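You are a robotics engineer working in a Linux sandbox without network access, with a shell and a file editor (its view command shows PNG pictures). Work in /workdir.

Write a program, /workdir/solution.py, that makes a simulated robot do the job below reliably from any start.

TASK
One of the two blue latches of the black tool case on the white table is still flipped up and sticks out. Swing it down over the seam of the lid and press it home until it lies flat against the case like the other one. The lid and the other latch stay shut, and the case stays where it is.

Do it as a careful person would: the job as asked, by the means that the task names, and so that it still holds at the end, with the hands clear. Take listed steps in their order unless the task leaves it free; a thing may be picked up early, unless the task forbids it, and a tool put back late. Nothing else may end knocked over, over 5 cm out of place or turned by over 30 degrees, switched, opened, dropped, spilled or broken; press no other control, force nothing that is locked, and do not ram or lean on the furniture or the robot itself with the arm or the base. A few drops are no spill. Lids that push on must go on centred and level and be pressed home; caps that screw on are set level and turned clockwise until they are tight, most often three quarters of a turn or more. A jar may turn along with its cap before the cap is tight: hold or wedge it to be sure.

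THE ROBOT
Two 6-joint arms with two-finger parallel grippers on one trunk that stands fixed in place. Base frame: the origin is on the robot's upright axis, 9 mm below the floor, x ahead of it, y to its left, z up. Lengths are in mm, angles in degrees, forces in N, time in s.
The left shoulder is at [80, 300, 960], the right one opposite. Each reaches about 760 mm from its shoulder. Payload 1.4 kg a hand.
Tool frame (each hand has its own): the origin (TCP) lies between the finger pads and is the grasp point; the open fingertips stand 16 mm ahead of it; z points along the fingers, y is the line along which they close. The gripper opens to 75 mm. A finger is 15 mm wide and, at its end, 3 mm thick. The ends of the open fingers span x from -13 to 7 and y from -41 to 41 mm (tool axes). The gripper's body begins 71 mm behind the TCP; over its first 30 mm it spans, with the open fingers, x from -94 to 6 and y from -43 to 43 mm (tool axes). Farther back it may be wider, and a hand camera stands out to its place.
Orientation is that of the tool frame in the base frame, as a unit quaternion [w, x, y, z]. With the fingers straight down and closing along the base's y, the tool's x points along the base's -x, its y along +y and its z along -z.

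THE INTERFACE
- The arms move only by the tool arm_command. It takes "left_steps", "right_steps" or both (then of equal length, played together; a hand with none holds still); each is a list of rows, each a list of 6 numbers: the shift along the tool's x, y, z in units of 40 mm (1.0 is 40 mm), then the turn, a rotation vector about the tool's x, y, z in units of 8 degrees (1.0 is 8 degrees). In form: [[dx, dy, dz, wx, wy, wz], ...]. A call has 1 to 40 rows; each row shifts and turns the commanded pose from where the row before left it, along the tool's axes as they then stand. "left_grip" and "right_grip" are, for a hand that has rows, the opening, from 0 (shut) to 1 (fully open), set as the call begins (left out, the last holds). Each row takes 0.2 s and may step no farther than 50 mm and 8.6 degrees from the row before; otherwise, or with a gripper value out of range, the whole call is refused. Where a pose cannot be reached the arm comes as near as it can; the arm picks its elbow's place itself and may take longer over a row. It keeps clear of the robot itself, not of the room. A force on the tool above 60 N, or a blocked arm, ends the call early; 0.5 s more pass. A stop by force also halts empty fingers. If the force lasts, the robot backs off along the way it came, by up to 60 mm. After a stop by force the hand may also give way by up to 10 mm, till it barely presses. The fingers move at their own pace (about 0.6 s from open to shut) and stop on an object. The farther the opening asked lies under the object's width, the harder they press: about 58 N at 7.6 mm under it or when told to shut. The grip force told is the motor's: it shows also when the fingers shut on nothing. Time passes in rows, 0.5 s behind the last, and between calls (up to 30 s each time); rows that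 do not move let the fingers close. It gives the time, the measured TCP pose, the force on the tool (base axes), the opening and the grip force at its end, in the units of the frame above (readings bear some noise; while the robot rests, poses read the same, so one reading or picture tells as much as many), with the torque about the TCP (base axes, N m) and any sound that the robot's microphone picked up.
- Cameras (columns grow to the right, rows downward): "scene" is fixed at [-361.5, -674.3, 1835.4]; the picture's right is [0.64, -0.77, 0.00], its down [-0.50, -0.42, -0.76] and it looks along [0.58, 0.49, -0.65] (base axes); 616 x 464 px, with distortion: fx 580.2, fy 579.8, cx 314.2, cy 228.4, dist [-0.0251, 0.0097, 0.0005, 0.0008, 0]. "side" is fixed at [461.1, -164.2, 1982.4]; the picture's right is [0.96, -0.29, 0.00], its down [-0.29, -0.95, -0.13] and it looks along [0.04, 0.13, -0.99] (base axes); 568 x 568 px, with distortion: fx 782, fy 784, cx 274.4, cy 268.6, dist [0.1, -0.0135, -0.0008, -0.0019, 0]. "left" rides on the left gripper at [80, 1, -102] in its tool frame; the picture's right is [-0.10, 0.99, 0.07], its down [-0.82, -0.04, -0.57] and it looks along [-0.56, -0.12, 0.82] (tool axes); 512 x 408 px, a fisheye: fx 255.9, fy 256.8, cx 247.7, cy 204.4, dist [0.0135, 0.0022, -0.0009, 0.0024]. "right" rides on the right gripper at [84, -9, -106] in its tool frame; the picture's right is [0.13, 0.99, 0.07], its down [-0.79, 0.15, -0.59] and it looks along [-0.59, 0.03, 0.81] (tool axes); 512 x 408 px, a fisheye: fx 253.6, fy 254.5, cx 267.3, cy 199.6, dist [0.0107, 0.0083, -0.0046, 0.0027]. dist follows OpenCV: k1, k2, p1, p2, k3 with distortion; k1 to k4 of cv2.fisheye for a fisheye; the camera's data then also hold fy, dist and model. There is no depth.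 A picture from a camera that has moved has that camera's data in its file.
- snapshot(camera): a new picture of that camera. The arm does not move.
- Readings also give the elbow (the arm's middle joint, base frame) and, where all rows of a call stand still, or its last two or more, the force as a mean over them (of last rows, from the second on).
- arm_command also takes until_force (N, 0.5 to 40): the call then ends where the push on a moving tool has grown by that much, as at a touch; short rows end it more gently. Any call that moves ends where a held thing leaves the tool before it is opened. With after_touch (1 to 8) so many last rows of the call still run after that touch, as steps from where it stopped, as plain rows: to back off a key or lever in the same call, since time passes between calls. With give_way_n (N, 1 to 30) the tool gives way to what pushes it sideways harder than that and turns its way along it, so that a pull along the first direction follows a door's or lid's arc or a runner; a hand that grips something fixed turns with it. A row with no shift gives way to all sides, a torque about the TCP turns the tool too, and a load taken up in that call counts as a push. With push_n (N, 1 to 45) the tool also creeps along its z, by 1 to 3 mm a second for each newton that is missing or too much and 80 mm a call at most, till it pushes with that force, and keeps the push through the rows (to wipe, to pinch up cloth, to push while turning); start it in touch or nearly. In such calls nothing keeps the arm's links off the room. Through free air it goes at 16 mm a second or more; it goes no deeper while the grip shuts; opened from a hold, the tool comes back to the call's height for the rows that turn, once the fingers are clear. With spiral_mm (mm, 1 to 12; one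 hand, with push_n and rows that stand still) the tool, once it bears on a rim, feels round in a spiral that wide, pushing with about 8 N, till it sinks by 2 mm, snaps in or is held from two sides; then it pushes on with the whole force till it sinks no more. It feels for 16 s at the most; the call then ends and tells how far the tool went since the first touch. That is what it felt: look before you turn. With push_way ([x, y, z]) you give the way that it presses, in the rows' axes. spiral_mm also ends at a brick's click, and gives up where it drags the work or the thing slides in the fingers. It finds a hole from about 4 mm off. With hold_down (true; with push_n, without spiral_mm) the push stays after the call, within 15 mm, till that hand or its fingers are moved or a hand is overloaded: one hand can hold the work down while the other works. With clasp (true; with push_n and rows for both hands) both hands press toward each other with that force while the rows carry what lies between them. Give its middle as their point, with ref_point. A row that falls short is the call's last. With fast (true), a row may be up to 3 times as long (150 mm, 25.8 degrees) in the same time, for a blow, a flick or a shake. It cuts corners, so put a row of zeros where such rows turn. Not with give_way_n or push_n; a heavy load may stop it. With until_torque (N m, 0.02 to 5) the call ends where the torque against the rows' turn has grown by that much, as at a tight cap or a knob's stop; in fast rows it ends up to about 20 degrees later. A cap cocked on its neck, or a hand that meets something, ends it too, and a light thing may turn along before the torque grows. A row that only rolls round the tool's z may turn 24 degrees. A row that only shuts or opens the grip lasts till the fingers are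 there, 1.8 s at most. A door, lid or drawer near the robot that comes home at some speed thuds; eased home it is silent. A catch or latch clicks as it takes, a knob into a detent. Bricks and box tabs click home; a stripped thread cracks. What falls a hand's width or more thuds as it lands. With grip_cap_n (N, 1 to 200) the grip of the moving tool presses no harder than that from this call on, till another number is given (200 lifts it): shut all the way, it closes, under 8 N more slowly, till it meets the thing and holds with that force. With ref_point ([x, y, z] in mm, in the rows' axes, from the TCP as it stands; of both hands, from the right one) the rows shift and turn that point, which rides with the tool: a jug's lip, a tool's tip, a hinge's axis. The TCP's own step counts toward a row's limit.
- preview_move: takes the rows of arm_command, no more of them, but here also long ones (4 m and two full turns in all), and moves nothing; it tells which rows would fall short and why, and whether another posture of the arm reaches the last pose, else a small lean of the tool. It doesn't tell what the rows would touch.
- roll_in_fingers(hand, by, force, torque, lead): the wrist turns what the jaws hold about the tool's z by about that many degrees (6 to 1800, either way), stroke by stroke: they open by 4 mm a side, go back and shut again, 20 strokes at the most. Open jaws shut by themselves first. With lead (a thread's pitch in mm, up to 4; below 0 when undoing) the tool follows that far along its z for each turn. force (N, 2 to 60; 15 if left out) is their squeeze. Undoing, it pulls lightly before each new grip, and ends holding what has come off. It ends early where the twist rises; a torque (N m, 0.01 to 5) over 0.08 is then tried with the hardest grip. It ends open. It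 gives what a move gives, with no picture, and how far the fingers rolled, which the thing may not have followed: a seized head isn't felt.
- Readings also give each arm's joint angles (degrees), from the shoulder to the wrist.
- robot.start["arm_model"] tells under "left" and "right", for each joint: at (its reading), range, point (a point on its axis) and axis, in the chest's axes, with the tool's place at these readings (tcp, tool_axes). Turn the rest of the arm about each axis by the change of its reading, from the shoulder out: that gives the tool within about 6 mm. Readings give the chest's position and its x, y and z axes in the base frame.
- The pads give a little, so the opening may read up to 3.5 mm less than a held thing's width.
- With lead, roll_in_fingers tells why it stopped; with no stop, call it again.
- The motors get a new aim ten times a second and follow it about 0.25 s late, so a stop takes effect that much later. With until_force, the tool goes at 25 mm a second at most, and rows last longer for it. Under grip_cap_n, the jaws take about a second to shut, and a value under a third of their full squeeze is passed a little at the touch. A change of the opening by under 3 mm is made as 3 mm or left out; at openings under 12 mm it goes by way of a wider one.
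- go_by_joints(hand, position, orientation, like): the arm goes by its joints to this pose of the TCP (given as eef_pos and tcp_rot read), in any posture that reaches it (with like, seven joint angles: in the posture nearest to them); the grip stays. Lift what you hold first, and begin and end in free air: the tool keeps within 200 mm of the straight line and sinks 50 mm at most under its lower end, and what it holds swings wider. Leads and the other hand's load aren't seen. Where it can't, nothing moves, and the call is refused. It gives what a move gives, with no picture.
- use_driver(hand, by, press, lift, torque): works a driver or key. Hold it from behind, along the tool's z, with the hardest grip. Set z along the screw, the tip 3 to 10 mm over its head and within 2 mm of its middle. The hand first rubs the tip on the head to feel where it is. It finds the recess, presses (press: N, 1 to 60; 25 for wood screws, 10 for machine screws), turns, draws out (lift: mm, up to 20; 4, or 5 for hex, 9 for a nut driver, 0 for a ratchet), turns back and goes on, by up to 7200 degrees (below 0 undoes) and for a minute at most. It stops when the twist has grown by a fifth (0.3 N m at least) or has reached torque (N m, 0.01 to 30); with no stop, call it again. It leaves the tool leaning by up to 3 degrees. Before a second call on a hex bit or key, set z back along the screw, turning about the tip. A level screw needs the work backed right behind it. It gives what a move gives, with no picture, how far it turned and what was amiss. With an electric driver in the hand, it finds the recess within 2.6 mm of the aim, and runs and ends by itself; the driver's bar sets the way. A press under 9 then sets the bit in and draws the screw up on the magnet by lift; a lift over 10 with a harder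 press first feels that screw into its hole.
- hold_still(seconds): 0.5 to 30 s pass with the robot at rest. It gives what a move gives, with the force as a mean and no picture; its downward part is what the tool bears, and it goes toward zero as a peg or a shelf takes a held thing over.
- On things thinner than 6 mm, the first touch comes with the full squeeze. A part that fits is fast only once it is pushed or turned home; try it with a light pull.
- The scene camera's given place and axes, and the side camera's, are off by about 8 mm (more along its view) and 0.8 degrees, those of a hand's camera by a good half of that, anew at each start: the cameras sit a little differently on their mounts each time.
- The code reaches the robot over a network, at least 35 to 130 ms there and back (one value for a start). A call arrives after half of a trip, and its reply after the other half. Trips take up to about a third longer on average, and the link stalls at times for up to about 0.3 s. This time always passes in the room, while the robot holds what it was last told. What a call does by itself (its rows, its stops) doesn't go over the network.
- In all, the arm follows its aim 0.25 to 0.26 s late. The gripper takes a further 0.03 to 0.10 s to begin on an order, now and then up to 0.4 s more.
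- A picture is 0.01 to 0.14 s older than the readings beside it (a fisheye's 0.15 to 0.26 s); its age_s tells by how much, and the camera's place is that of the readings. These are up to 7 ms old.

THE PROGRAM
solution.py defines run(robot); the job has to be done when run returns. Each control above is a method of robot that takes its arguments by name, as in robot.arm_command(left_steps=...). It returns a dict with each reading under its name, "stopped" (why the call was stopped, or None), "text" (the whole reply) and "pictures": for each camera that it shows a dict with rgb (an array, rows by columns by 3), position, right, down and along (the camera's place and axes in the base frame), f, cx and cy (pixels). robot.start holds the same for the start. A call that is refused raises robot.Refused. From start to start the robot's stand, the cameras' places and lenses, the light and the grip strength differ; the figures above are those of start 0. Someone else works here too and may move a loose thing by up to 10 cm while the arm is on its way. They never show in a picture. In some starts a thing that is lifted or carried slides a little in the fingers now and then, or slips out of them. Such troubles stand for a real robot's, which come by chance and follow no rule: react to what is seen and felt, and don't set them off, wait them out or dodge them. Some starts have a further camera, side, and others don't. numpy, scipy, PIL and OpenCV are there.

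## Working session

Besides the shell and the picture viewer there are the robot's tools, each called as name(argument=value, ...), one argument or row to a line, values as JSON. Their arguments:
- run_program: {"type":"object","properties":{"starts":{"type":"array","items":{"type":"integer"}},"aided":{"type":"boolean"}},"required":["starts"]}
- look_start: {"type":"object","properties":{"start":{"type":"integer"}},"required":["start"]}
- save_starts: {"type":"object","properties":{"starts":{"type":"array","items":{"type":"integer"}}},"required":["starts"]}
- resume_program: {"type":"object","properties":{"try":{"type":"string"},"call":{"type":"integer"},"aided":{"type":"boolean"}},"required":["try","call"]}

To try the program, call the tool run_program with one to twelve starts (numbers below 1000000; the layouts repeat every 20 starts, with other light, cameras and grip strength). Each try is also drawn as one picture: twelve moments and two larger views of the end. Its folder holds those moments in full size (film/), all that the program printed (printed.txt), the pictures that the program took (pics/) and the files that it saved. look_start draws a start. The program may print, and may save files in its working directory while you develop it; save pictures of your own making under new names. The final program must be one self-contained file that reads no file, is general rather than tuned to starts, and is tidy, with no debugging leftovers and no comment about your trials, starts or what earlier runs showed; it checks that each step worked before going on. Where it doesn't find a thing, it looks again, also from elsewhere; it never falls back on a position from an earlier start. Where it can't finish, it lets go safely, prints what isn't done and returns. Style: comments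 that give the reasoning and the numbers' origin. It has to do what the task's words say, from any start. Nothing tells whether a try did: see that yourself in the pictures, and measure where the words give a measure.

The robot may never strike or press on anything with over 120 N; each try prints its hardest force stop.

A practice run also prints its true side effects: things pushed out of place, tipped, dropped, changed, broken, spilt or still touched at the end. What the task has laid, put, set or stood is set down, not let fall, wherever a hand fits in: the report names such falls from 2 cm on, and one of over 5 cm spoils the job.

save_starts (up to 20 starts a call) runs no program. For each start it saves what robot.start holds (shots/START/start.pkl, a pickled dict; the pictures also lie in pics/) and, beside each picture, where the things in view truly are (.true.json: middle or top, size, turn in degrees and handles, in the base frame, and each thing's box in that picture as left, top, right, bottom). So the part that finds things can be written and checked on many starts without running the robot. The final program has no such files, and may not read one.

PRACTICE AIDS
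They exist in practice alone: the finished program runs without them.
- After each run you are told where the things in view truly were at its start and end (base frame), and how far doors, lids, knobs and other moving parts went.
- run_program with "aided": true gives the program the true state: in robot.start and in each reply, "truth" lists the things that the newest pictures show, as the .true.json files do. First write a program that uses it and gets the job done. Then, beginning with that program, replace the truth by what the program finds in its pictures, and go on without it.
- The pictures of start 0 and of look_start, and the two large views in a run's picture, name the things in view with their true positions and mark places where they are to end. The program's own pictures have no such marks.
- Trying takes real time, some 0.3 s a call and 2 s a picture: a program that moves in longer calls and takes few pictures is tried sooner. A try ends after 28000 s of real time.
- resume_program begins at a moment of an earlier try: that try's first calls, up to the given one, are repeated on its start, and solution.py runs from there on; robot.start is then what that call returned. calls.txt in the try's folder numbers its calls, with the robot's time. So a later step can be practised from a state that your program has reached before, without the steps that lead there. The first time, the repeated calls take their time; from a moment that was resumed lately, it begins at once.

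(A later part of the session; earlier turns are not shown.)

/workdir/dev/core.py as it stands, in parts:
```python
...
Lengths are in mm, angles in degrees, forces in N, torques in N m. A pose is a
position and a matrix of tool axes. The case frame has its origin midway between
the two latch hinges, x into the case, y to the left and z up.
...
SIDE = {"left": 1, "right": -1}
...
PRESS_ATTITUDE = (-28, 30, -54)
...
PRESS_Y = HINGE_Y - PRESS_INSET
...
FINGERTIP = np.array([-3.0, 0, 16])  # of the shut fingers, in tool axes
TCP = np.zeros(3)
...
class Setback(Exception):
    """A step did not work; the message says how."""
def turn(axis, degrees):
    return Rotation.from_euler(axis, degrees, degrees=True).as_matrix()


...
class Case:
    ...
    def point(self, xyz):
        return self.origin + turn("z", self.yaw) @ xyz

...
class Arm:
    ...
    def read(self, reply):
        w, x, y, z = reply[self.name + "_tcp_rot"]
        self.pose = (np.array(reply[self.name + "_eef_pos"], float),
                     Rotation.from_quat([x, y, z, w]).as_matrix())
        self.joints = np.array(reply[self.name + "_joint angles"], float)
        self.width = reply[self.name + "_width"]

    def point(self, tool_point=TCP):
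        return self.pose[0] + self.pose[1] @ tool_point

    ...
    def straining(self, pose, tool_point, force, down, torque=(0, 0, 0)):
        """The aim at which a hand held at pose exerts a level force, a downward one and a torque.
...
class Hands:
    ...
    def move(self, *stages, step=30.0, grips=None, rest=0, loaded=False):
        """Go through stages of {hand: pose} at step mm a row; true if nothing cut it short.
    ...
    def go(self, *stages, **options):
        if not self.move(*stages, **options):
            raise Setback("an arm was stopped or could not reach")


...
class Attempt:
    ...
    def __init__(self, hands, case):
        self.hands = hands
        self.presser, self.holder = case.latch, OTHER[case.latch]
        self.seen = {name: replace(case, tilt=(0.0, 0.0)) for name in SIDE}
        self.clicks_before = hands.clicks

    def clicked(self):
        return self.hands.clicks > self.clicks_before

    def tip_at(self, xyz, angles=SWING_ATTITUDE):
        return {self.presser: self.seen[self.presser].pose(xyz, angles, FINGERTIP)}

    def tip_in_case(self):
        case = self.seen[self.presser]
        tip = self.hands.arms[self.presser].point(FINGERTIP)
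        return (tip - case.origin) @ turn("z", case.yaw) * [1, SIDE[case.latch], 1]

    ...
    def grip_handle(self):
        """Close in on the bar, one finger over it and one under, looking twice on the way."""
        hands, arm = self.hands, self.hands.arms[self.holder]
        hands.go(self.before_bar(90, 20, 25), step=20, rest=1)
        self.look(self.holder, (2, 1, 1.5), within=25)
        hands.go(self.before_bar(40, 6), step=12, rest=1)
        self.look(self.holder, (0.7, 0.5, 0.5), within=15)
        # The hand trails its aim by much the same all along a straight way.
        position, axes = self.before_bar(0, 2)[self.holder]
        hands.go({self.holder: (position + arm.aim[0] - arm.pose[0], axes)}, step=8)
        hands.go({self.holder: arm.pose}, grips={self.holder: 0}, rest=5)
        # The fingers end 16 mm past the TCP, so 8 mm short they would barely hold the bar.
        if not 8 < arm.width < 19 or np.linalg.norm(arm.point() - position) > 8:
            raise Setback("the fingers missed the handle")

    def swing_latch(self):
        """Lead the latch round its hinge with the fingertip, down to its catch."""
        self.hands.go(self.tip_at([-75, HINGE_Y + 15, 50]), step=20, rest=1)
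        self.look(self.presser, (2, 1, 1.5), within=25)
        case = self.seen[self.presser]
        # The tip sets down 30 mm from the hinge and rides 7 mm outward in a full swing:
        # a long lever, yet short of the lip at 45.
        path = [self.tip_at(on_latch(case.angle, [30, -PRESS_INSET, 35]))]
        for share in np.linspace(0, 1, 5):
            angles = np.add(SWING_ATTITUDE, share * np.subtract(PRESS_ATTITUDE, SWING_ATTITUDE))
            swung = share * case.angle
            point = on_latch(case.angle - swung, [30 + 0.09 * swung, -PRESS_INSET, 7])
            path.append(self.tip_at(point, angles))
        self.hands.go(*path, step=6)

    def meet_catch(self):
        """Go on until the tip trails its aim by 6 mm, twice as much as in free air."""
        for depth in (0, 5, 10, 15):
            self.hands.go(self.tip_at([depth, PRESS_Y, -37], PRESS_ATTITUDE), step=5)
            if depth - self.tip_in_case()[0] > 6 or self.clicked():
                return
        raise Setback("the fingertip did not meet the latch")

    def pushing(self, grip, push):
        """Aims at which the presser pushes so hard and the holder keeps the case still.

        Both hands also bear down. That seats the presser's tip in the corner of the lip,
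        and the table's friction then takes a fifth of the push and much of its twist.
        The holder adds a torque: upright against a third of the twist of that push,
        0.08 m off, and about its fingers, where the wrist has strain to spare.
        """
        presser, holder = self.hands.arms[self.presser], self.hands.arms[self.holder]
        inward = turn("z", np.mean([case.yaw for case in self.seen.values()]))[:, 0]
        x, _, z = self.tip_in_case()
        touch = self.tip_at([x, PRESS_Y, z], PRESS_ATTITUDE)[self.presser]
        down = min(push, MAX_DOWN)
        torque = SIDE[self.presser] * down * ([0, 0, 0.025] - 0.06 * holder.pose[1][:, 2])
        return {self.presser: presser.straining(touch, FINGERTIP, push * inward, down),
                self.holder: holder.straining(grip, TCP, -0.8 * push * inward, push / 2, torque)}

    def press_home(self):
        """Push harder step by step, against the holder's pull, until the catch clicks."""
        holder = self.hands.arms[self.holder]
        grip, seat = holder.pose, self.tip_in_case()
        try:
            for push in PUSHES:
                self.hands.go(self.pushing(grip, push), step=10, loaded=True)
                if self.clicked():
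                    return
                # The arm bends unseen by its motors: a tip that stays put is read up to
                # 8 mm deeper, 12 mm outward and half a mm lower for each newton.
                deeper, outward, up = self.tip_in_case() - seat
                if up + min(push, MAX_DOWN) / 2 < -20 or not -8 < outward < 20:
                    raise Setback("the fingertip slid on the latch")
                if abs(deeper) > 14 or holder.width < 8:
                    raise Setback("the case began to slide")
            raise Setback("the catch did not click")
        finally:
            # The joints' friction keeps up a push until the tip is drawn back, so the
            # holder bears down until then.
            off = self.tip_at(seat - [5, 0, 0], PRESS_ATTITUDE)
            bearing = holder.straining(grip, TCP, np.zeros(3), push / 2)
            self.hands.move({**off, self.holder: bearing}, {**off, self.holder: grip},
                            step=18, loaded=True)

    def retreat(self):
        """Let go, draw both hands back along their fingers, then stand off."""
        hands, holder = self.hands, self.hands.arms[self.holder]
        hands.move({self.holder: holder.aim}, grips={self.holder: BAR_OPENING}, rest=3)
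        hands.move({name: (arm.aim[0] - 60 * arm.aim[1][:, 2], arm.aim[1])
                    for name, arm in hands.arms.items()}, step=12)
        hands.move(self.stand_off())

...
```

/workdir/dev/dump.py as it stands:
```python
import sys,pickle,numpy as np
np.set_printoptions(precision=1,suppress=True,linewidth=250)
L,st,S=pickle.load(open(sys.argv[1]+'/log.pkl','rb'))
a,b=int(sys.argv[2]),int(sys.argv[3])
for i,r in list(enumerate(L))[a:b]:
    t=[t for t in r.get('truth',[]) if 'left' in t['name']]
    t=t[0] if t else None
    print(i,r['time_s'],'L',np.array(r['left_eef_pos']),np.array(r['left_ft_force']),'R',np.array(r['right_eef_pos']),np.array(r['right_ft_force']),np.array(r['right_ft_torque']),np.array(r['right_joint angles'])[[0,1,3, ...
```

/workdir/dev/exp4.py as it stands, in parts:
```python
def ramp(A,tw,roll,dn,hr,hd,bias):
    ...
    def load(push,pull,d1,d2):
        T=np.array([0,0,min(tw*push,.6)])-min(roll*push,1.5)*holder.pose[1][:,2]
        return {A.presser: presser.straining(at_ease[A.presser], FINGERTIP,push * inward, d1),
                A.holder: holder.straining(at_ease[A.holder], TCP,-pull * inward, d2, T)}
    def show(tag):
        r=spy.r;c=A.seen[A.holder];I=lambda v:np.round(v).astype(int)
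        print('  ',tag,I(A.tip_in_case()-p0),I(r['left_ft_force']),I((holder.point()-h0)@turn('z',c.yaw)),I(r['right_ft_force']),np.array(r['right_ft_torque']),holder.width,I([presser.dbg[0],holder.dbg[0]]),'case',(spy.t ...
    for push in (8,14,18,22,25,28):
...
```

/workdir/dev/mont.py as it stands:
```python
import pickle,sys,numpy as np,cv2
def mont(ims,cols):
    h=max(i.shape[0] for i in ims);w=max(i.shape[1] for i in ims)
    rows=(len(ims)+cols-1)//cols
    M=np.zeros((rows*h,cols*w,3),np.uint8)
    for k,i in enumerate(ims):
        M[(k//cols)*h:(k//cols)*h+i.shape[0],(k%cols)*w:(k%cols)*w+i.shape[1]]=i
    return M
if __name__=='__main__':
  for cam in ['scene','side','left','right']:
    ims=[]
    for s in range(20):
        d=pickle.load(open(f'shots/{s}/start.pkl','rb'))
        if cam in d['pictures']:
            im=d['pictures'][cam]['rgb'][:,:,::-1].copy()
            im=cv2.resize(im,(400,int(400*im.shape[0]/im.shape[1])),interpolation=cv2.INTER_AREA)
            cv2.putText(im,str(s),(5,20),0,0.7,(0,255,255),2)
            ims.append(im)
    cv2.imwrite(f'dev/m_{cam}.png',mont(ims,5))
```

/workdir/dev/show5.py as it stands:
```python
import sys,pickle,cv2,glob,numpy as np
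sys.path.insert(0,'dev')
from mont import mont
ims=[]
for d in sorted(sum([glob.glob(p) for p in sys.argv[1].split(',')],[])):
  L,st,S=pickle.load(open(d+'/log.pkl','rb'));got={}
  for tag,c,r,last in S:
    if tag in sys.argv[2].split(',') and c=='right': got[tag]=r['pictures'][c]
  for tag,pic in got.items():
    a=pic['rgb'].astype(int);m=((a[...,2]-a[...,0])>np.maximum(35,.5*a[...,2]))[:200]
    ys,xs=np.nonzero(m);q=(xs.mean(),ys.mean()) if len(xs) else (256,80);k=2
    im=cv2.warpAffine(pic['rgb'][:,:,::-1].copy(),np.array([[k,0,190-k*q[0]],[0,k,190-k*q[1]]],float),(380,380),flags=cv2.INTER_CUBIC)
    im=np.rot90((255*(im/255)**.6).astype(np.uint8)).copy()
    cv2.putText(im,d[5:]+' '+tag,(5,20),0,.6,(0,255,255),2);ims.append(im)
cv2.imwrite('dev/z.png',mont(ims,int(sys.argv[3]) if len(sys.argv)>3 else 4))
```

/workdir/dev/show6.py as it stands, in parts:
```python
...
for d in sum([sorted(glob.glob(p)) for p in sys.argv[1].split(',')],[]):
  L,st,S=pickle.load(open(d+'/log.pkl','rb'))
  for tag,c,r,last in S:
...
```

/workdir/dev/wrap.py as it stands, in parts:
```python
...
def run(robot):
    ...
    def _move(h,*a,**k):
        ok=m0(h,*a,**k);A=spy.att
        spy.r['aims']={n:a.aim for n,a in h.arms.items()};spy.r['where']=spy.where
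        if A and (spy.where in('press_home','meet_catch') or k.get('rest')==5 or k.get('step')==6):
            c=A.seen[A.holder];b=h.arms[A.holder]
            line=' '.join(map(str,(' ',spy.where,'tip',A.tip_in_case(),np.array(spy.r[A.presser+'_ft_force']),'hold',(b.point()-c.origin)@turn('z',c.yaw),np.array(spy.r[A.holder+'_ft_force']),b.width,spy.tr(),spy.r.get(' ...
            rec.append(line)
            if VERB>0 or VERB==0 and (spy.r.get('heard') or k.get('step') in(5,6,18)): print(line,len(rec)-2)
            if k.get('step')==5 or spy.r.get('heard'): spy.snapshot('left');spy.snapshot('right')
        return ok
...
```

```bash
cd /workdir && cp dev/core.py solution.py; python dev/dump.py runs/026_start113 5 30 | cut -c1-250; python dev/show5.py 'runs/026*' meet_catch,press_home 2
```

```text
5 16.1 L [ 436.1  140.  1068.1] [ 2.  -0.9  1.2] R [535.3 -43.6 945.3] [-3.9 -1.5  0.3] [-0.1  0.1 -0.1] [ 25.5  21.6 114.2 -12.3  95.6 102.8] 36.0 (80.0, [593.0, 51.0], 0.02) 
6 18.1 L [ 436.1  140.  1068.1] [ 1.5 -1.3  0.5] R [574.6 -29.1 927. ] [-4.7 -1.4  0. ] [-0.   0.1 -0. ] [ 25.   31.4 104.3 -12.6  95.2 102.5] 36.0 (80.0, [593.0, 51.0], 0.02) 
7 19.9 L [ 436.1  140.  1068.1] [ 1.9 -0.9  1.3] R [574.1 -29.1 926.3] [-1.8 -0.4 -0.3] [-0.   0.1 -0. ] [ 25.1  31.3 104.4 -12.6  95.5 102.6] 13.6 (80.0, [594.0, 51.0], 0.02) 
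8 22.0 L [ 500.7   75.7 1024.1] [-4.   1.8 -0.6] R [574.1 -29.2 926.3] [-1.3 -0.2 -0.1] [ 0.1 -0.1 -0.1] [ 25.1  31.3 104.4 -12.6  95.5 102.6] 13.6 (80.0, [594.0, 50.0], 0.02) 
9 27.6 L [568.1  52.1 948. ] [-6.7  2.3 -1.4] R [574.1 -29.2 926.3] [-0.9  0.5 -1.5] [ 0.2 -0.2 -0.1] [ 25.1  31.3 104.4 -12.6  95.5 102.7] 13.6 (4.8, [594.0, 50.0], 0.02) 
10 28.6 L [571.2  50.1 947.4] [-10.4   4.2   1.8] R [574.8 -30.5 926.3] [ 0.1 -0.3  0.5] [ 0.4 -0.3  0.2] [ 25.   31.4 104.4 -12.6  95.6 102.7] 13.6 (4.6, [596.0, 47.0], 0.03) 
11 29.8 L [575.   48.3 947.8] [-9.3  3.3  0.5] R [576.5 -33.4 926.1] [-0.5 -0.8  1.1] [ 0.2 -0.1  0.1] [ 24.8  31.4 104.4 -12.6  96.  103. ] 13.6 (4.5, [599.0, 44.0], 0.04) 
12 31.9 L [575.8  49.8 946.4] [-0.4 -1.5  5.3] R [575.1 -32.9 924.8] [8.  0.3 3.4] [ 0.1  0.3 -0.1] [ 24.9  31.4 104.5 -12.4  95.9 102.7] 13.6 (4.1, [599.0, 44.0], 0.04) 
13 33.3 L [576.2  50.5 945.6] [-5.6 -0.1  7.2] R [574.2 -32.5 923.6] [ 3.2 -1.7  2.4] [ 0.3  0.  -0.3] [ 24.9  31.4 104.5 -12.1  95.8 102.6] 13.6 (4.0, [599.0, 44.0], 0.04) 
14 34.8 L [576.1  51.5 944.1] [-6.8 -1.7 10.8] R [572.9 -32.3 921.7] [7.1 0.5 6.1] [ 0.5  0.2 -0.5] [ 25.   31.4 104.5 -11.7  95.7 102.4] 13.6 (3.8, [599.0, 44.0], 0.04) 
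15 36.4 L [576.7  52.  943.2] [-9.8 -0.5 13.5] R [572.1 -31.9 920.8] [14.5  1.9  6.4] [ 0.4  0.5 -0.6] [ 25.   31.4 104.6 -11.6  95.7 102.2] 13.8 (3.2, [599.0, 44.0], 0.04) 
16 37.7 L [578.4  52.5 941.5] [-13.7  -0.2  13.8] R [569.9 -32.1 917.8] [14.3 -0.7  8.1] [ 0.6  0.5 -0.7] [ 25.1  31.4 104.9 -11.4  95.6 101.9] 13.8 (0.9, [599.0, 44.0], 0.04) 
17 38.9 L [579.7  53.5 940.2] [-16.8  -1.8  18.3] R [569.1 -31.6 916.7] [16.5 -0.3  7.4] [ 0.8  0.3 -0.9] [ 25.1  31.4 104.9 -11.2  95.5 101.6] 13.8 (-0.0, [599.0, 44.0], 0.04) click
18 43.0 L [571.8  47.9 945.3] [ 0.5 -0.6 -2.6] R [574.7 -33.7 926.1] [-4.3 -2.8 -0.3] [-0.1 -0.2 -0.2] [ 24.9  31.  105.  -12.8  96.  102.7] 13.8 (-0.0, [596.0, 44.0], 0.04) 
19 45.1 L [571.8  47.9 945.3] [-0.1 -0.6 -1.9] R [574.7 -34.3 926.2] [ 0.4  0.2 -0.9] [-0.  0. -0.] [ 24.8  31.  105.  -12.8  96.1 102.6] 35.7 (-0.0, [596.0, 44.0], 0.04) 
20 46.9 L [525.   70.3 974. ] [ 5.5 -2.2 -0.9] R [531.6 -47.1 959.1] [ 5.9  2.1 -1.4] [ 0.  -0.1  0. ] [ 25.6  19.  114.9 -11.1  96.3 103.2] 35.7 (-0.0, [596.0, 44.0], 0.04) 
21 48.8 L [ 431.6  130.6 1074.4] [ 0.6 -2.3 -3.6] R [ 448.2  -49.6 1049.7] [ 0.4  0.6 -0.5] [ 0.1 -0.1 -0. ] [ 31.3  -3.9 119.5   7.  100.3 105.8] 35.7 (-0.0, [596.0, 44.0], 0.04) 
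22 49.6 L [ 425.8  131.3 1079.3] [ 2.5 -1.2  0.9] R [ 440.3  -49.  1050. ] [5.3 0.8 1.7] [ 0.  -0.   0.1] [ 32.1  -5.4 120.8   7.  100.8 106.1] 0.0 (-0.0, [596.0, 44.0], 0.04) 
23 53.1 L [ 428.7  150.4 1111.4] [-2.4  2.1 -3.2] R [ 428.8 -149.9 1109.6] [-2.7 -1.8 -3.6] [ 0.1 -0.   0. ] [ 25.9  -3.5  90.1  44.2 101.8  10.8] 0.0 (-0.0, [596.0, 44.0], 0.04) 
24 57.1 L [ 443.4  125.4 1081.5] [ 2.7 -1.6  2.7] R [ 444.2  -50.4 1063.8] [ 0.8 -1.1  1.6] [-0.1  0.1  0.1] [ 32.7  -4.7 115.4  14.4 103.3 110.1] 36.0 (-0.0, [596.0, 44.0], 0.04) 
25 58.9 L [ 443.4  125.4 1081.4] [ 2.1 -1.1  2.3] R [ 502.7  -66.5 1034.1] [-4.2 -0.4 -1.1] [-0.   0.1 -0.1] [ 20.7  10.2 101.7  20.5  83.1 104.7] 75.0 (-0.0, [596.0, 44.0], 0.04) 
26 60.4 L [ 442.9  128.5 1085.2] [ 2.9 -1.6 -0.1] R [ 450.8  -52.  1045.7] [4.5 2.  1.5] [-0.   0.1  0. ] [ 30.9  -2.7 117.2  10.9 100.3 107.4] 36.0 (-0.0, [596.0, 44.0], 0.04) 
```

View /workdir/dev/z.png

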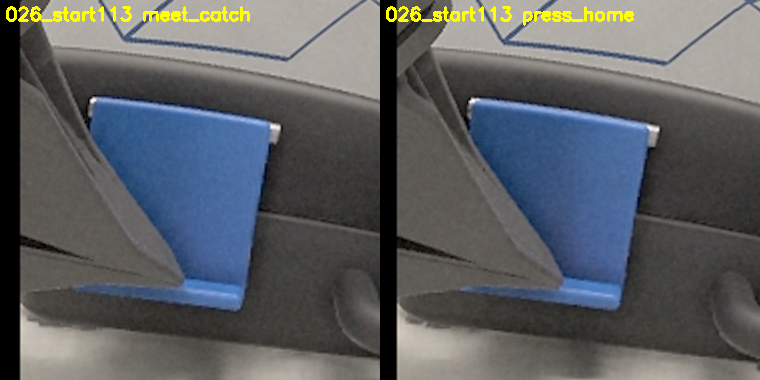

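```bash
cd /workdir && python - <<'E'
s=open('dev/core.py').read()
def rep(a,b):
    global s
    assert s.count(a)==1,a
    s=s.replace(a,b)
rep("""        self.clicks_before = hands.clicks
""","""        self.clicks_before = hands.clicks
        self.grip = None  # the holder's pose on the bar, at ease
""")
rep("""            raise Setback("the fingers missed the handle")

""",'''            raise Setback("the fingers missed the handle")
        self.grip = arm.pose

    def weighing(self):
        """The holder's aim for weighing the case down, with as much as a touch pushes it."""
        holder = self.hands.arms[self.holder]
        return {self.holder: holder.straining(self.grip, TCP, np.zeros(3), 10)}

''')
rep("""        self.hands.go(*path, step=6)
""","""        self.hands.go(*path[:-1], step=6)
        self.hands.go({**path[-1], **self.weighing()}, step=6, loaded=True)
""")
rep('''        """Go on until the tip trails its aim by 6 mm, twice as much as in free air."""
        for depth in (0, 5, 10, 15):
            self.hands.go(self.tip_at([depth, PRESS_Y, -37], PRESS_ATTITUDE), step=5)
            if depth - self.tip_in_case()[0] > 6 or self.clicked():
''','''        """Go on until the tip trails its aim twice as far as in free air, or the case stirs."""
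        holder = self.hands.arms[self.holder]
        bar = holder.point()
        for depth in (0, 5, 10, 15):
            self.hands.go(self.tip_at([depth, PRESS_Y, -37], PRESS_ATTITUDE), step=5, loaded=True)
            trail = depth - self.tip_in_case()[0]
            if trail > 6 or np.linalg.norm((holder.point() - bar)[:2]) > 1 or self.clicked():
''')
rep("def pushing(self, grip, push):","def pushing(self, push):")
rep("""        return {self.presser: presser.straining(touch, FINGERTIP, push * inward, down),
                self.holder: holder.straining(grip, TCP, -0.8 * push * inward, push / 2, torque)}
""","""        return {self.presser: presser.straining(touch, FINGERTIP, force, down),
                self.holder: holder.straining(self.grip, TCP, -0.8 * force, push / 2, torque)}
""")
rep("""        inward = turn("z", np.mean""","""        force = push * turn("z", np.mean""")
rep("""        holder = self.hands.arms[self.holder]
        grip, seat = holder.pose, self.tip_in_case()
""","""        seat = self.tip_in_case()
""")
rep("self.pushing(grip, push)","self.pushing(push)")
rep("or holder.width < 8:","or self.hands.arms[self.holder].width < 8:")
rep("""            # The joints' friction keeps up a push until the tip is drawn back, so the
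            # holder bears down until then.
            off = self.tip_at(seat - [5, 0, 0], PRESS_ATTITUDE)
            bearing = holder.straining(grip, TCP, np.zeros(3), push / 2)
            self.hands.move({**off, self.holder: bearing}, {**off, self.holder: grip},
                            step=18, loaded=True)
""","""            # The joints' friction keeps up a push until the tip is drawn back, so the
            # case stays weighed down until then.
            off = self.tip_at(seat - [5, 0, 0], PRESS_ATTITUDE)
            self.hands.move({**off, **self.weighing()}, step=18, loaded=True)
""")
rep('''        """Let go, draw both hands back along their fingers, then stand off."""
        hands, holder = self.hands, self.hands.arms[self.holder]
''','''        """Ease off, let go, draw both hands back along their fingers, then stand off."""
        hands, holder = self.hands, self.hands.arms[self.holder]
        if self.grip:
            hands.move({self.holder: self.grip}, step=18, loaded=True)
''')
open('dev/core.py','w').write(s)
w=open('dev/wrap.py').read()
w=w.replace("or k.get('step')==6):","or k.get('step')==6 and k.get('loaded')):")
open('dev/wrap.py','w').write(w)
E
awk 'length>100' dev/core.py; (cat dev/core.py; echo VERB=0; cat dev/wrap.py) > solution.py; python -c "import solution"
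```

```text
(no output)
```

run_program(
  starts=[113,41,36,38,46,52,54,119],
  aided=true,
)

```text
start 113: the program ran to its end; ended at 63 s after 45 calls; force stops 0; side effects: none; picture: runs/027_start113/film.png
truly, at the start (base frame, mm): tool case left latch middle [566.0, 51.0, 976.0], turned to 80.0 degrees (shut 0.0, open 80.0)
truly, at the end (base frame, mm): tool case left latch middle [594.0, 45.0, 952.0], turned to -0.0 degrees (shut 0.0, open 80.0); tool case right latch middle [584.0, -195.0, 952.0], turned to -0.0 degrees (shut 0.0, open 80.0); tool case lid middle [747.0, -81.0, 986.0], turned to -0.0 degrees (shut 0.0, open 60.0); tool case middle [727.0, -80.0, 928.0], turned -92.0 degrees
truly, parts that move: tool case left latch turns from 0 (shut) to 80 (open) degrees: 80 at the start, -0 to 80 on the way, -0 at the end; tool case right latch turns from 0 (shut) to 80 (open) degrees: -0 at the start, -0 to -0 on the way, -0 at the end; tool case lid turns from 0 (shut) to 60 (open) degrees: -0 at the start, -0 to -0 on the way, -0 at the end
found left [  5.2  11.  -13.5] yaw -0.7 ang 84.5 tilt [1.4 1.2] mis 0.60
cam [-0.9 -1.2  1.8]
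cam [ 7.7 -8.3 -7.4]
  swing_latch tip [-11.6 118.4 -33.4] [-7.5  4.9  2.4] hold [-28.4  41.6 -45.7] [-3.1 -1.7  7.3] 13.4 [ 4.5 -1.  -1.   0. ]  0
  meet_catch tip [ -6.6 115.4 -33.3] [-10.3   4.6   1.5] hold [-26.4  38.1 -45.8] [0.4 0.  8.4] 13.4 [ 4.4  3.  -6.  -1.1]  1
  press_home tip [ -2.  121.  -39.4] [-12.7   0.   16.8] hold [-29.7  41.6 -47.1] [12.5 -1.9  7.7] 13.4 [-0.   3.  -6.  -1.1] click 6
  press_home tip [ -8.1 115.  -36.6] [ 3.8 -0.3 -0.7] hold [-26.4  38.2 -46.1] [-5.3 -2.7  9.5] 13.4 [-0.   3.  -6.  -1.1]  7
found left [ 6.3 -4.6 -0.8] yaw -3.6 ang -1.2 tilt [ 0.1 -0.6] mis 0.63
measured -0.7727070628751225 [-0.   3.  -6.  -1.1]
Done: the latch lies flat against the case.

start 41: the program ran to its end; ended at 52 s after 41 calls; force stops 0; side effects: none; picture: runs/027_start41/film.png
truly, at the start (base frame, mm): tool case left latch middle [607.0, 105.0, 978.0], turned to 80.0 degrees (shut 0.0, open 80.0); tool case right latch middle [649.0, -133.0, 953.0], turned to -0.0 degrees (shut 0.0, open 80.0)
truly, at the end (base frame, mm): tool case left latch middle [632.0, 106.0, 953.0], turned to -0.0 degrees (shut 0.0, open 80.0); tool case right latch middle [650.0, -133.0, 953.0], turned to -0.0 degrees (shut 0.0, open 80.0); tool case lid middle [800.0, -1.0, 987.0], turned to -0.0 degrees (shut 0.0, open 60.0); tool case middle [779.0, -3.0, 930.0], turned -86.0 degrees
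truly, parts that move: tool case left latch turns from 0 (shut) to 80 (open) degrees: 80 at the start, -0 to 80 on the way, -0 at the end; tool case right latch turns from 0 (shut) to 80 (open) degrees: -0 at the start, -0 to -0 on the way, -0 at the end; tool case lid turns from 0 (shut) to 60 (open) degrees: -0 at the start, -0 to -0 on the way, -0 at the end
found left [ 7.8 -2.6  8.8] yaw 5.9 ang 79.1 tilt [0.7 0.5] mis 0.35
cam [ 0.8  5.  -3.9]
cam [ 5.9 -3.3  1.3]
  swing_latch tip [-10.1 119.  -35.3] [-8.6  2.6 -0.2] hold [-28.4  40.3 -48.9] [-3.1 -0.7  9.6] 13.7 [4.2 1.  0.  0.6]  0
  meet_catch tip [ -9.  115.3 -38.6] [-7.4  1.5  0.1] hold [-28.4  40.3 -48.9] [-1.8 -1.   8.6] 13.7 [3.6 1.  0.  0.6]  1
  press_home tip [ -6.6 116.5 -41.2] [-0.7 -1.1  6.9] hold [-28.7  44.7 -44.3] [ 3.6 -1.1  1.7] 13.7 [-0.   1.   0.   0.6] click 2
  press_home tip [ -9.6 115.3 -39.9] [ 6.2 -1.9  2.4] hold [-27.8  39.4 -48.7] [2.1 2.9 8.8] 13.7 [-0.   1.   0.   0.6]  3
found left [4.8 1.  1.9] yaw 2.2 ang 2.9 tilt [-2.   1.3] mis 0.48
measured -0.6127576583015131 [-0.   1.  -1.   0.6]
Done: the latch lies flat against the case.

start 36: the program ran to its end; ended at 59 s after 46 calls; force stops 0; side effects: none; picture: runs/027_start36/film.png
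truly, at the start (base frame, mm): tool case left latch middle [600.0, -14.0, 964.0], turned to 80.0 degrees (shut 0.0, open 80.0); tool case right latch middle [604.0, -255.0, 939.0], turned to -0.0 degrees (shut 0.0, open 80.0)
truly, at the end (base frame, mm): tool case left latch middle [624.0, -16.0, 939.0], turned to -0.0 degrees (shut 0.0, open 80.0); tool case right latch middle [604.0, -255.0, 939.0], turned to -0.0 degrees (shut 0.0, open 80.0); tool case lid middle [772.0, -149.0, 973.0], turned to -0.0 degrees (shut 0.0, open 60.0); tool case middle [751.0, -147.0, 916.0], turned -95.0 degrees
truly, parts that move: tool case left latch turns from 0 (shut) to 80 (open) degrees: 80 at the start, -0 to 80 on the way, -0 at the end; tool case right latch turns from 0 (shut) to 80 (open) degrees: -0 at the start, -0 to -0 on the way, -0 at the end; tool case lid turns from 0 (shut) to 60 (open) degrees: -0 at the start, -0 to -0 on the way, -0 at the end
found left [ -6.6 -16.2  22.7] yaw -7.1 ang 76.2 tilt [-2.6 -0.4] mis 0.41
cam [0.5 4.6 3.2]
cam [-4.7 -1.   0.6]
  swing_latch tip [-10.9 119.3 -34.6] [-7.   3.8 -0.4] hold [-31.6  40.  -50.8] [-0.3  0.4  8. ] 13.7 [5. 1. 0. 0.]  0
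  meet_catch tip [ -9.6 116.4 -41.3] [-8.6  4.3 -0.9] hold [-31.6  40.  -50.7] [ 0.8 -0.1  6.9] 13.7 [4.9 1.  0.  0. ]  1
  press_home tip [ -6.8 122.4 -53.2] [-14.3  -0.2  19.1] hold [-37.9  49.7 -53.6] [17.2  1.2  5.6] 13.7 [0.7 1.  0.  0. ] click 7
  press_home tip [-15.2 116.8 -47.6] [ 1.9 -0.2 -1.8] hold [-32.5  41.8 -50.2] [2.7 0.9 6. ] 13.7 [-0.  1.  0.  0.]  8
found left [-10.1 -11.5  16.5] yaw -6.9 ang -2.1 tilt [-2.7  1.1] mis 0.43
measured -1.77573256759222 [-0.  1.  0.  0.]
Done: the latch lies flat against the case.

start 38: the program ran to its end; ended at 61 s after 47 calls; force stops 0; side effects: none; picture: runs/027_start38/film.png
truly, at the start (base frame, mm): tool case left latch middle [577.0, 7.0, 976.0], turned to 80.0 degrees (shut 0.0, open 80.0); tool case right latch middle [591.0, -234.0, 952.0], turned to -0.0 degrees (shut 0.0, open 80.0)
truly, at the end (base frame, mm): tool case left latch middle [600.0, 6.0, 952.0], turned to -0.0 degrees (shut 0.0, open 80.0); tool case right latch middle [590.0, -234.0, 952.0], turned to -0.0 degrees (shut 0.0, open 80.0); tool case lid middle [753.0, -121.0, 986.0], turned to -0.0 degrees (shut 0.0, open 60.0); tool case middle [733.0, -120.0, 928.0], turned -92.0 degrees
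truly, parts that move: tool case left latch turns from 0 (shut) to 80 (open) degrees: 80 at the start, -0 to 80 on the way, -0 at the end; tool case right latch turns from 0 (shut) to 80 (open) degrees: -0 at the start, -0 to -0 on the way, -0 at the end; tool case lid turns from 0 (shut) to 60 (open) degrees: -0 at the start, -0 to -0 on the way, -0 at the end
found left [  0.1  -8.3 -12.1] yaw -4.7 ang 81.0 tilt [-0.8 -0.1] mis 0.60
cam [-0.8  1.7 -0.8]
cam [-3.8 -2.   3.1]
  swing_latch tip [-12.  117.9 -34.9] [-4.   3.2 -0.6] hold [-27.6  38.2 -47.3] [-2.  -0.6  7.4] 13.7 [5.1 0.  0.  0. ]  0
  meet_catch tip [ -7.4 116.6 -36.2] [-6.9  2.6 -0.1] hold [-27.6  38.2 -47.3] [-1.8  0.2  7.6] 13.7 [4.9 0.  0.  0. ]  1
  press_home tip [ -1.7 121.8 -47.7] [-18.6  -0.4  22.8] hold [-34.9  42.6 -52.9] [16.  -2.2 10.1] 13.7 [-0.  0.  0.  0.] click 8
  press_home tip [-11.2 119.7 -39.8] [-2.2  1.2 -1.4] hold [-29.6  39.2 -47.3] [-4.7 -1.2  8.9] 13.7 [-0. -2. -1.  0.]  9
found left [ -3.6  -0.5 -22.3] yaw -4.6 ang 5.2 tilt [-0.1  1.6] mis 0.57
measured -1.6925021363050616 [-0. -1. -1.  0.]
Done: the latch lies flat against the case.

start 46: the program ran to its end; ended at 64 s after 47 calls; force stops 0; side effects: none; picture: runs/027_start46/film.png
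truly, at the start (base frame, mm): tool case left latch middle [598.0, 27.0, 972.0], turned to 80.0 degrees (shut 0.0, open 80.0)
truly, at the end (base frame, mm): tool case left latch middle [619.0, 25.0, 948.0], turned to -0.0 degrees (shut 0.0, open 80.0); tool case right latch middle [604.0, -214.0, 948.0], turned to -0.0 degrees (shut 0.0, open 80.0); tool case lid middle [770.0, -104.0, 982.0], turned to -0.0 degrees (shut 0.0, open 60.0); tool case middle [749.0, -103.0, 924.0], turned -94.0 degrees
truly, parts that move: tool case left latch turns from 0 (shut) to 80 (open) degrees: 80 at the start, -0 to 80 on the way, -0 at the end; tool case right latch turns from 0 (shut) to 80 (open) degrees: -0 at the start, -0 to -0 on the way, -0 at the end; tool case lid turns from 0 (shut) to 60 (open) degrees: -0 at the start, -0 to -0 on the way, -0 at the end
found left [ -6.1 -12.   19.8] yaw -4.7 ang 77.5 tilt [ 2.1 -0. ] mis 0.45
cam [-0.7  2.8  5.3]
cam [ 6.3  3.4 -5.9]
  swing_latch tip [ -9.1 117.5 -33.2] [-3.   1.   1.2] hold [-29.   38.2 -48.8] [-1.6 -0.7  8.8] 13.6 [ 5.  0. -1.  0.]  0
  meet_catch tip [ -8.6 116.1 -40.9] [-8.2  1.8 -0.7] hold [-29.   38.3 -48.8] [-1.2 -0.6  8.7] 13.6 [ 4.9  0.  -1.   0. ]  1
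  press_home tip [ -3.2 120.5 -57. ] [-19.2   0.6  20.9] hold [-36.7  44.3 -53.5] [16.9 -2.6  8.3] 14.0 [-0.  1. -1.  0.] click 8
  press_home tip [-13.8 115.8 -46.1] [-1.5 -0.8 -2. ] hold [-31.   37.4 -49.2] [-6.9 -2.1  8.9] 13.6 [-0. -2. -1.  0.]  9
found left [  7.1  -8.8 -11.4] yaw -7.4 ang 2.4 tilt [1.1 1.3] mis 0.39
measured 0.12956327205928542 [-0. -2. -1.  0.]
Done: the latch lies flat against the case.

start 52: the program ran to its end; ended at 57 s after 44 calls; force stops 0; side effects: none; picture: runs/027_start52/film.png
truly, at the start (base frame, mm): tool case left latch middle [623.0, 8.0, 970.0], turned to 80.0 degrees (shut 0.0, open 80.0); tool case right latch middle [630.0, -233.0, 945.0], turned to -0.0 degrees (shut 0.0, open 80.0)
truly, at the end (base frame, mm): tool case left latch middle [647.0, 5.0, 945.0], turned to -0.0 degrees (shut 0.0, open 80.0); tool case right latch middle [630.0, -234.0, 945.0], turned to -0.0 degrees (shut 0.0, open 80.0); tool case lid middle [797.0, -126.0, 979.0], turned to -0.0 degrees (shut 0.0, open 60.0); tool case middle [776.0, -124.0, 921.0], turned -94.0 degrees
truly, parts that move: tool case left latch turns from 0 (shut) to 80 (open) degrees: 80 at the start, -0 to 80 on the way, -0 at the end; tool case right latch turns from 0 (shut) to 80 (open) degrees: -0 at the start, -0 to -0 on the way, -0 at the end; tool case lid turns from 0 (shut) to 60 (open) degrees: -0 at the start, -0 to -0 on the way, -0 at the end
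found left [ 8.7  6.  26.8] yaw -1.1 ang 77.2 tilt [ 3.4 -0.4] mis 0.47
cam [-0.2  1.   8.5]
cam [ 4.5 -2.8 -5.6]
  swing_latch tip [-14.  115.1 -37. ] [-8.6  3.3 -0.6] hold [-31.4  43.  -50.1] [-1.5 -0.7  8. ] 13.8 [ 4.7  0.  -1.   0. ]  0
  meet_catch tip [-13.4 111.9 -39.8] [-9.   4.1  0. ] hold [-31.4  43.  -50.2] [-2.  -0.9  8.7] 13.8 [ 4.6  0.  -1.   0. ]  1
  press_home tip [-10.2 121.6 -47.6] [-13.9   0.9  13.9] hold [-34.7  49.4 -48.8] [12.   0.9  3.7] 13.8 [-0.  0. -1.  0.] click 5
  press_home tip [-13.4 113.9 -39.3] [ 3.2 -0.9 -0.2] hold [-31.   42.  -49.9] [-0.3  1.5  7.4] 13.8 [-0.  0. -1.  0.]  6
found left [ 3.   9.8 24.4] yaw -2.7 ang -1.5 tilt [1.4 1.4] mis 0.47
measured -2.015433727795605 [-0.  0. -1.  0.]
Done: the latch lies flat against the case.

start 54: the program ran to its end; ended at 53 s after 42 calls; force stops 0; side effects: none; picture: runs/027_start54/film.png
truly, at the start (base frame, mm): tool case left latch middle [588.0, -11.0, 963.0], turned to 80.0 degrees (shut 0.0, open 80.0); tool case right latch middle [603.0, -252.0, 939.0], turned to -0.0 degrees (shut 0.0, open 80.0)
truly, at the end (base frame, mm): tool case left latch middle [612.0, -12.0, 939.0], turned to -0.0 degrees (shut 0.0, open 80.0); tool case right latch middle [603.0, -252.0, 939.0], turned to -0.0 degrees (shut 0.0, open 80.0); tool case lid middle [766.0, -138.0, 973.0], turned to -0.0 degrees (shut 0.0, open 60.0); tool case middle [746.0, -138.0, 915.0], turned -92.0 degrees
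truly, parts that move: tool case left latch turns from 0 (shut) to 80 (open) degrees: 80 at the start, -0 to 80 on the way, -0 at the end; tool case right latch turns from 0 (shut) to 80 (open) degrees: -0 at the start, -0 to -0 on the way, -0 at the end; tool case lid turns from 0 (shut) to 60 (open) degrees: -0 at the start, -0 to -0 on the way, -0 at the end
found left [ 1.3 15.  -3.5] yaw 1.5 ang 80.7 tilt [ 5.4 -0.2] mis 0.37
cam [-9.1 -1.7  4.7]
cam [ 5.3 -0.9 -5.3]
  swing_latch tip [ -9.8 117.5 -33.2] [-5.3  1.9  0.4] hold [-28.6  40.  -48.7] [-2.4  0.1  8.2] 13.9 [4.8 0.  0.  0. ]  0
  meet_catch tip [ -6.8 116.7 -36.3] [-11.9   4.3  -0.5] hold [-28.6  39.9 -48.6] [ 0.1 -0.3  8.4] 13.9 [4.3 0.  0.  0. ]  1
  press_home tip [ -3.3 121.1 -40.2] [-8.   1.   7.2] hold [-29.7  44.8 -45. ] [9.  1.5 3. ] 13.9 [-0.  0.  0.  0.] click 3
  press_home tip [ -9.1 116.3 -38.6] [-0.2  0.2 -0.2] hold [-28.8  39.7 -48.7] [1.4 0.2 8.5] 13.9 [-0.  0.  0.  0.]  4
found left [11.1  9.3 -2.2] yaw 1.1 ang 3.7 tilt [5.3 0.4] mis 0.37
measured -2.6645972897834644 [-0.  0.  0.  0.]
Done: the latch lies flat against the case.

start 119: the program ran to its end; ended at 66 s after 48 calls; force stops 0; side effects: none; picture: runs/027_start119/film.png
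truly, at the start (base frame, mm): tool case left latch middle [579.0, -5.0, 973.0], turned to 80.0 degrees (shut 0.0, open 80.0); tool case right latch middle [590.0, -246.0, 949.0], turned to -0.0 degrees (shut 0.0, open 80.0)
truly, at the end (base frame, mm): tool case left latch middle [602.0, -7.0, 949.0], turned to -0.0 degrees (shut 0.0, open 80.0); tool case right latch middle [589.0, -247.0, 949.0], turned to -0.0 degrees (shut 0.0, open 80.0); tool case lid middle [754.0, -135.0, 983.0], turned to -0.0 degrees (shut 0.0, open 60.0); tool case middle [733.0, -134.0, 925.0], turned -93.0 degrees
truly, parts that move: tool case left latch turns from 0 (shut) to 80 (open) degrees: 80 at the start, -0 to 80 on the way, -0 at the end; tool case right latch turns from 0 (shut) to 80 (open) degrees: -0 at the start, -0 to -0 on the way, -0 at the end; tool case lid turns from 0 (shut) to 60 (open) degrees: -0 at the start, -0 to -0 on the way, -0 at the end
found left [-5.  13.3 -0.3] yaw -1.2 ang 80.3 tilt [0.9 1.4] mis 0.58
cam [-3.6 -0.5  1.7]
cam [-1.6 -0.9  0.7]
  swing_latch tip [-10.6 117.5 -35.5] [-6.2  3.2  0.1] hold [-28.   39.6 -47.7] [1.  0.2 7.6] 13.7 [5. 0. 0. 0.]  0
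  meet_catch tip [ -9.5 113.2 -37.4] [-11.5   4.7   0.8] hold [-28.   39.6 -47.7] [0.7 0.7 7.1] 13.7 [4.8 0.  0.  0. ]  1
  press_home tip [ -4.6 123.5 -54.5] [-25.   -0.5  24.6] hold [-34.7  47.1 -52. ] [21.5 -0.7  4.8] 14.1 [-0.  0.  0.  0.] click 9
  press_home tip [-15.5 113.6 -42.3] [-6.8  3.8 -2. ] hold [-30.   40.3 -47.8] [-2.6  0.2  8.4] 13.7 [-0.  -1.   0.   0.6]  10
found left [-6.7 13.1 -2.4] yaw -1.6 ang 5.6 tilt [1.3 2.5] mis 0.39
measured -1.8264054493704593 [-0.  -1.   0.   0.6]
Done: the latch lies flat against the case.
```

View /workdir/runs/027_start113/film.png

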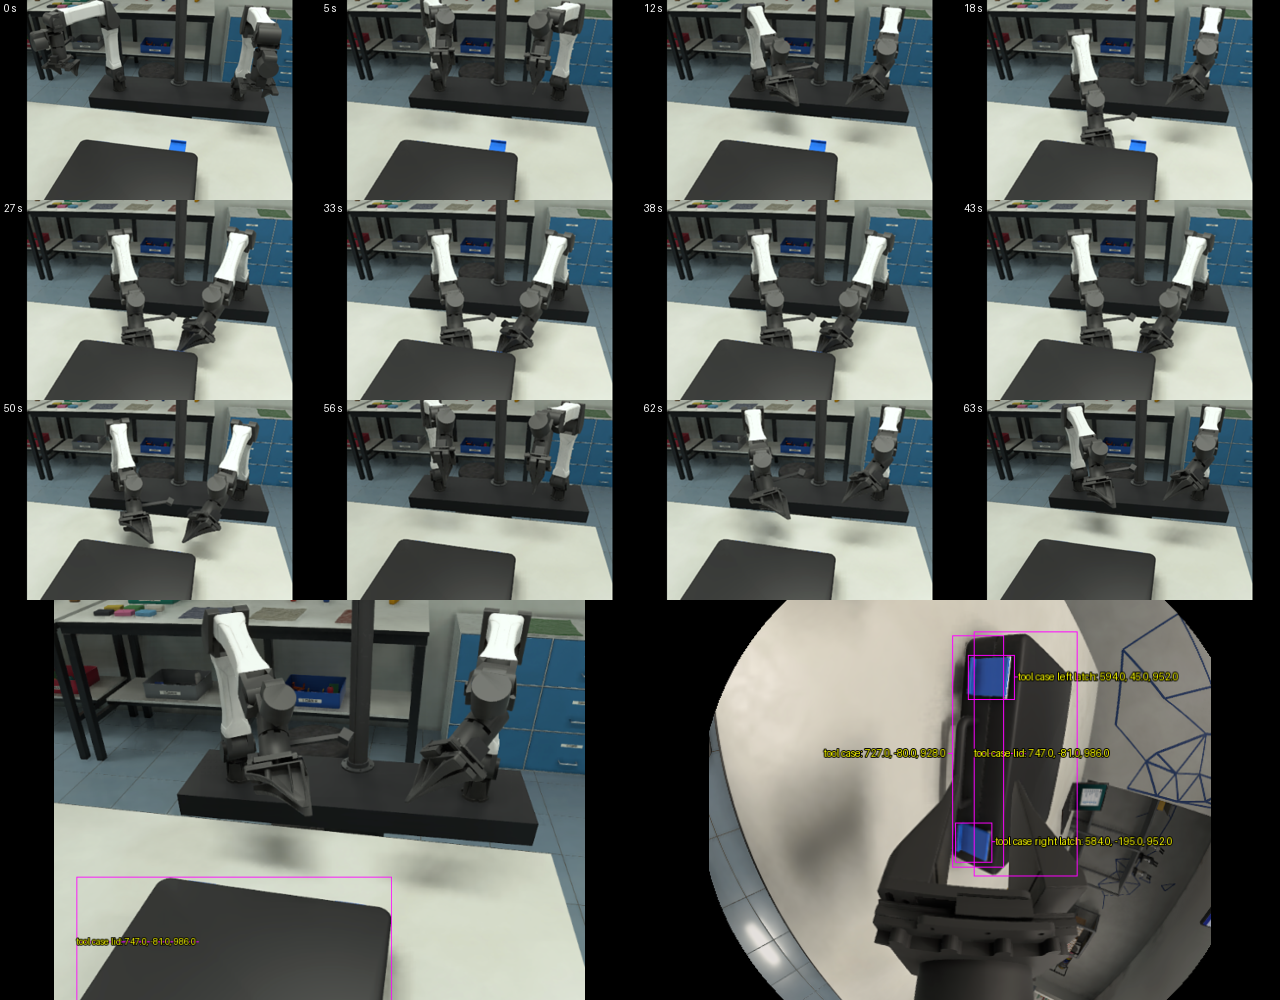

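```bash
cd /workdir && cp dev/core_v5.py solution.py; cat > dev/t9.py <<'E'
import sys,pickle,glob,numpy as np,cv2
sys.path.insert(0,'dev')
from core import *
from mont import mont
np.set_printoptions(precision=1,suppress=True,linewidth=220)
ims=[]
for d in sorted(sum([glob.glob(p) for p in sys.argv[1].split(',')],[])):
    L,st,S=pickle.load(open(d+'/log.pkl','rb'));P={}
    for tag,c,r,last in S:
        if tag in('meet_catch','press_home'): P[tag,c]=r['pictures'][c];P[tag]=last
    out=[]
    for tag in('meet_catch','press_home'):
        if tag in P:
            v=np.subtract(P[tag,'left']['position'],P[tag,'right']['position']);out+=[v,round(np.linalg.norm(v))]
    print(d,*out,P['meet_catch']['left_ft_torque'],P['meet_catch']['right_ft_torque'])
    if '113' in d: ims+=[P[t,c]['rgb'][:,:,::-1] for t in('meet_catch',) for c in SIDE]
cv2.imwrite('dev/z.png',mont(ims,2))
E
python dev/t9.py 'runs/026*,runs/027*,runs/022*'; ls runs/027_start113/film
```

```text
runs/022_start44 [-16.4  52.7 -49.1] 74 [ -2.6  48.2 -51.1] 70 [-0.01, -0.02, -0.04] [0.05, -0.15, -0.01]
runs/022_start45 [-32.6  24.8 -43.6] 60 [-20.4  26.9 -51.2] 61 [0.0, -0.07, 0.01] [0.06, 0.01, 0.14]
runs/022_start46 [-42.4  40.  -43.7] 73 [-25.7  34.1 -53.9] 69 [0.04, -0.07, 0.03] [0.03, -0.07, -0.08]
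runs/022_start47 [-40.5  41.7 -55.5] 80 [-30.8  37.1 -60.3] 77 [-0.03, -0.05, -0.04] [0.26, -0.27, -0.02]
runs/022_start52 [-12.7  15.8 -46.4] 51 [ -6.1  12.8 -54.1] 56 [0.01, -0.05, 0.0] [0.22, -0.19, -0.02]
runs/022_start53 [-27.6  36.1 -42.9] 62 [-21.3  34.9 -47.4] 63 [0.0, -0.11, 0.04] [0.23, -0.25, 0.05]
runs/022_start54 [-19.4  28.1 -38.4] 51 [-14.2  24.2 -42. ] 51 [-0.02, -0.11, 0.06] [0.14, 0.04, 0.05]
runs/022_start55 [-43.1  26.9 -22. ] 55 [-31.3  27.4 -27.9] 50 [0.0, -0.02, 0.07] [0.18, -0.05, 0.13]
runs/022_start56 [-14.5  29.5 -73.2] 80 [ -5.6  24.9 -83.7] 88 [0.02, 0.0, 0.02] [0.25, -0.2, 0.13]
runs/022_start57 [-33.3  41.5 -55.5] 77 [-19.6  37.9 -55.9] 70 [0.02, -0.06, -0.04] [0.04, -0.07, 0.03]
runs/022_start58 [-39.3  47.5 -47.5] 78 [-25.8  43.2 -55.2] 75 [-0.03, -0.14, 0.06] [0.23, -0.17, -0.04]
runs/022_start59 [ -9.1  35.2 -40.5] 54 [  3.4  34.8 -47.6] 59 [0.01, -0.07, 0.02] [0.2, 0.04, 0.23]
runs/026_start113 [-38.6  38.8 -41.9] 69 [-27.4  38.3 -41.2] 63 [0.01, -0.12, 0.03] [0.21, -0.08, 0.05]
runs/027_start113 [-40.5  41.  -37.5] 69 [-32.1  39.  -43.9] 67 [0.02, -0.14, 0.03] [0.02, 0.09, 0.14]
runs/027_start119 [-11.5  39.4 -31.7] 52 [  1.5  38.8 -45.1] 60 [0.04, -0.1, 0.04] [0.02, -0.08, 0.12]
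runs/027_start36 [ -5.3  29.2 -55.4] 63 [  5.3  23.6 -67.9] 72 [0.01, -0.06, 0.05] [0.16, -0.15, 0.12]
runs/027_start38 [-32.4  47.5 -36.7] 68 [-20.1  43.7 -44.9] 66 [0.0, -0.09, 0.0] [0.16, -0.14, 0.02]
runs/027_start41 [-27.2  30.2 -39.9] 57 [-23.4  26.1 -49.3] 60 [0.01, -0.11, 0.03] [0.2, -0.2, -0.01]
runs/027_start46 [-41.6  39.8 -39.1] 70 [-27.4  34.3 -51.2] 67 [0.06, -0.06, 0.04] [-0.01, -0.19, 0.01]
runs/027_start52 [-11.   16.1 -41.9] 46 [ -4.7  13.6 -55.2] 57 [0.0, 0.01, -0.02] [0.19, -0.23, -0.02]
runs/027_start54 [-17.5  28.5 -33.2] 47 [-12.   25.1 -41. ] 50 [-0.02, -0.06, 0.04] [-0.04, -0.15, -0.02]
00_0s.png
01_5s.png
02_12s.png
03_18s.png
04_27s.png
05_33s.png
06_38s.png
07_43s.png
08_50s.png
09_56s.png
10_62s.png
11_63s.png
```

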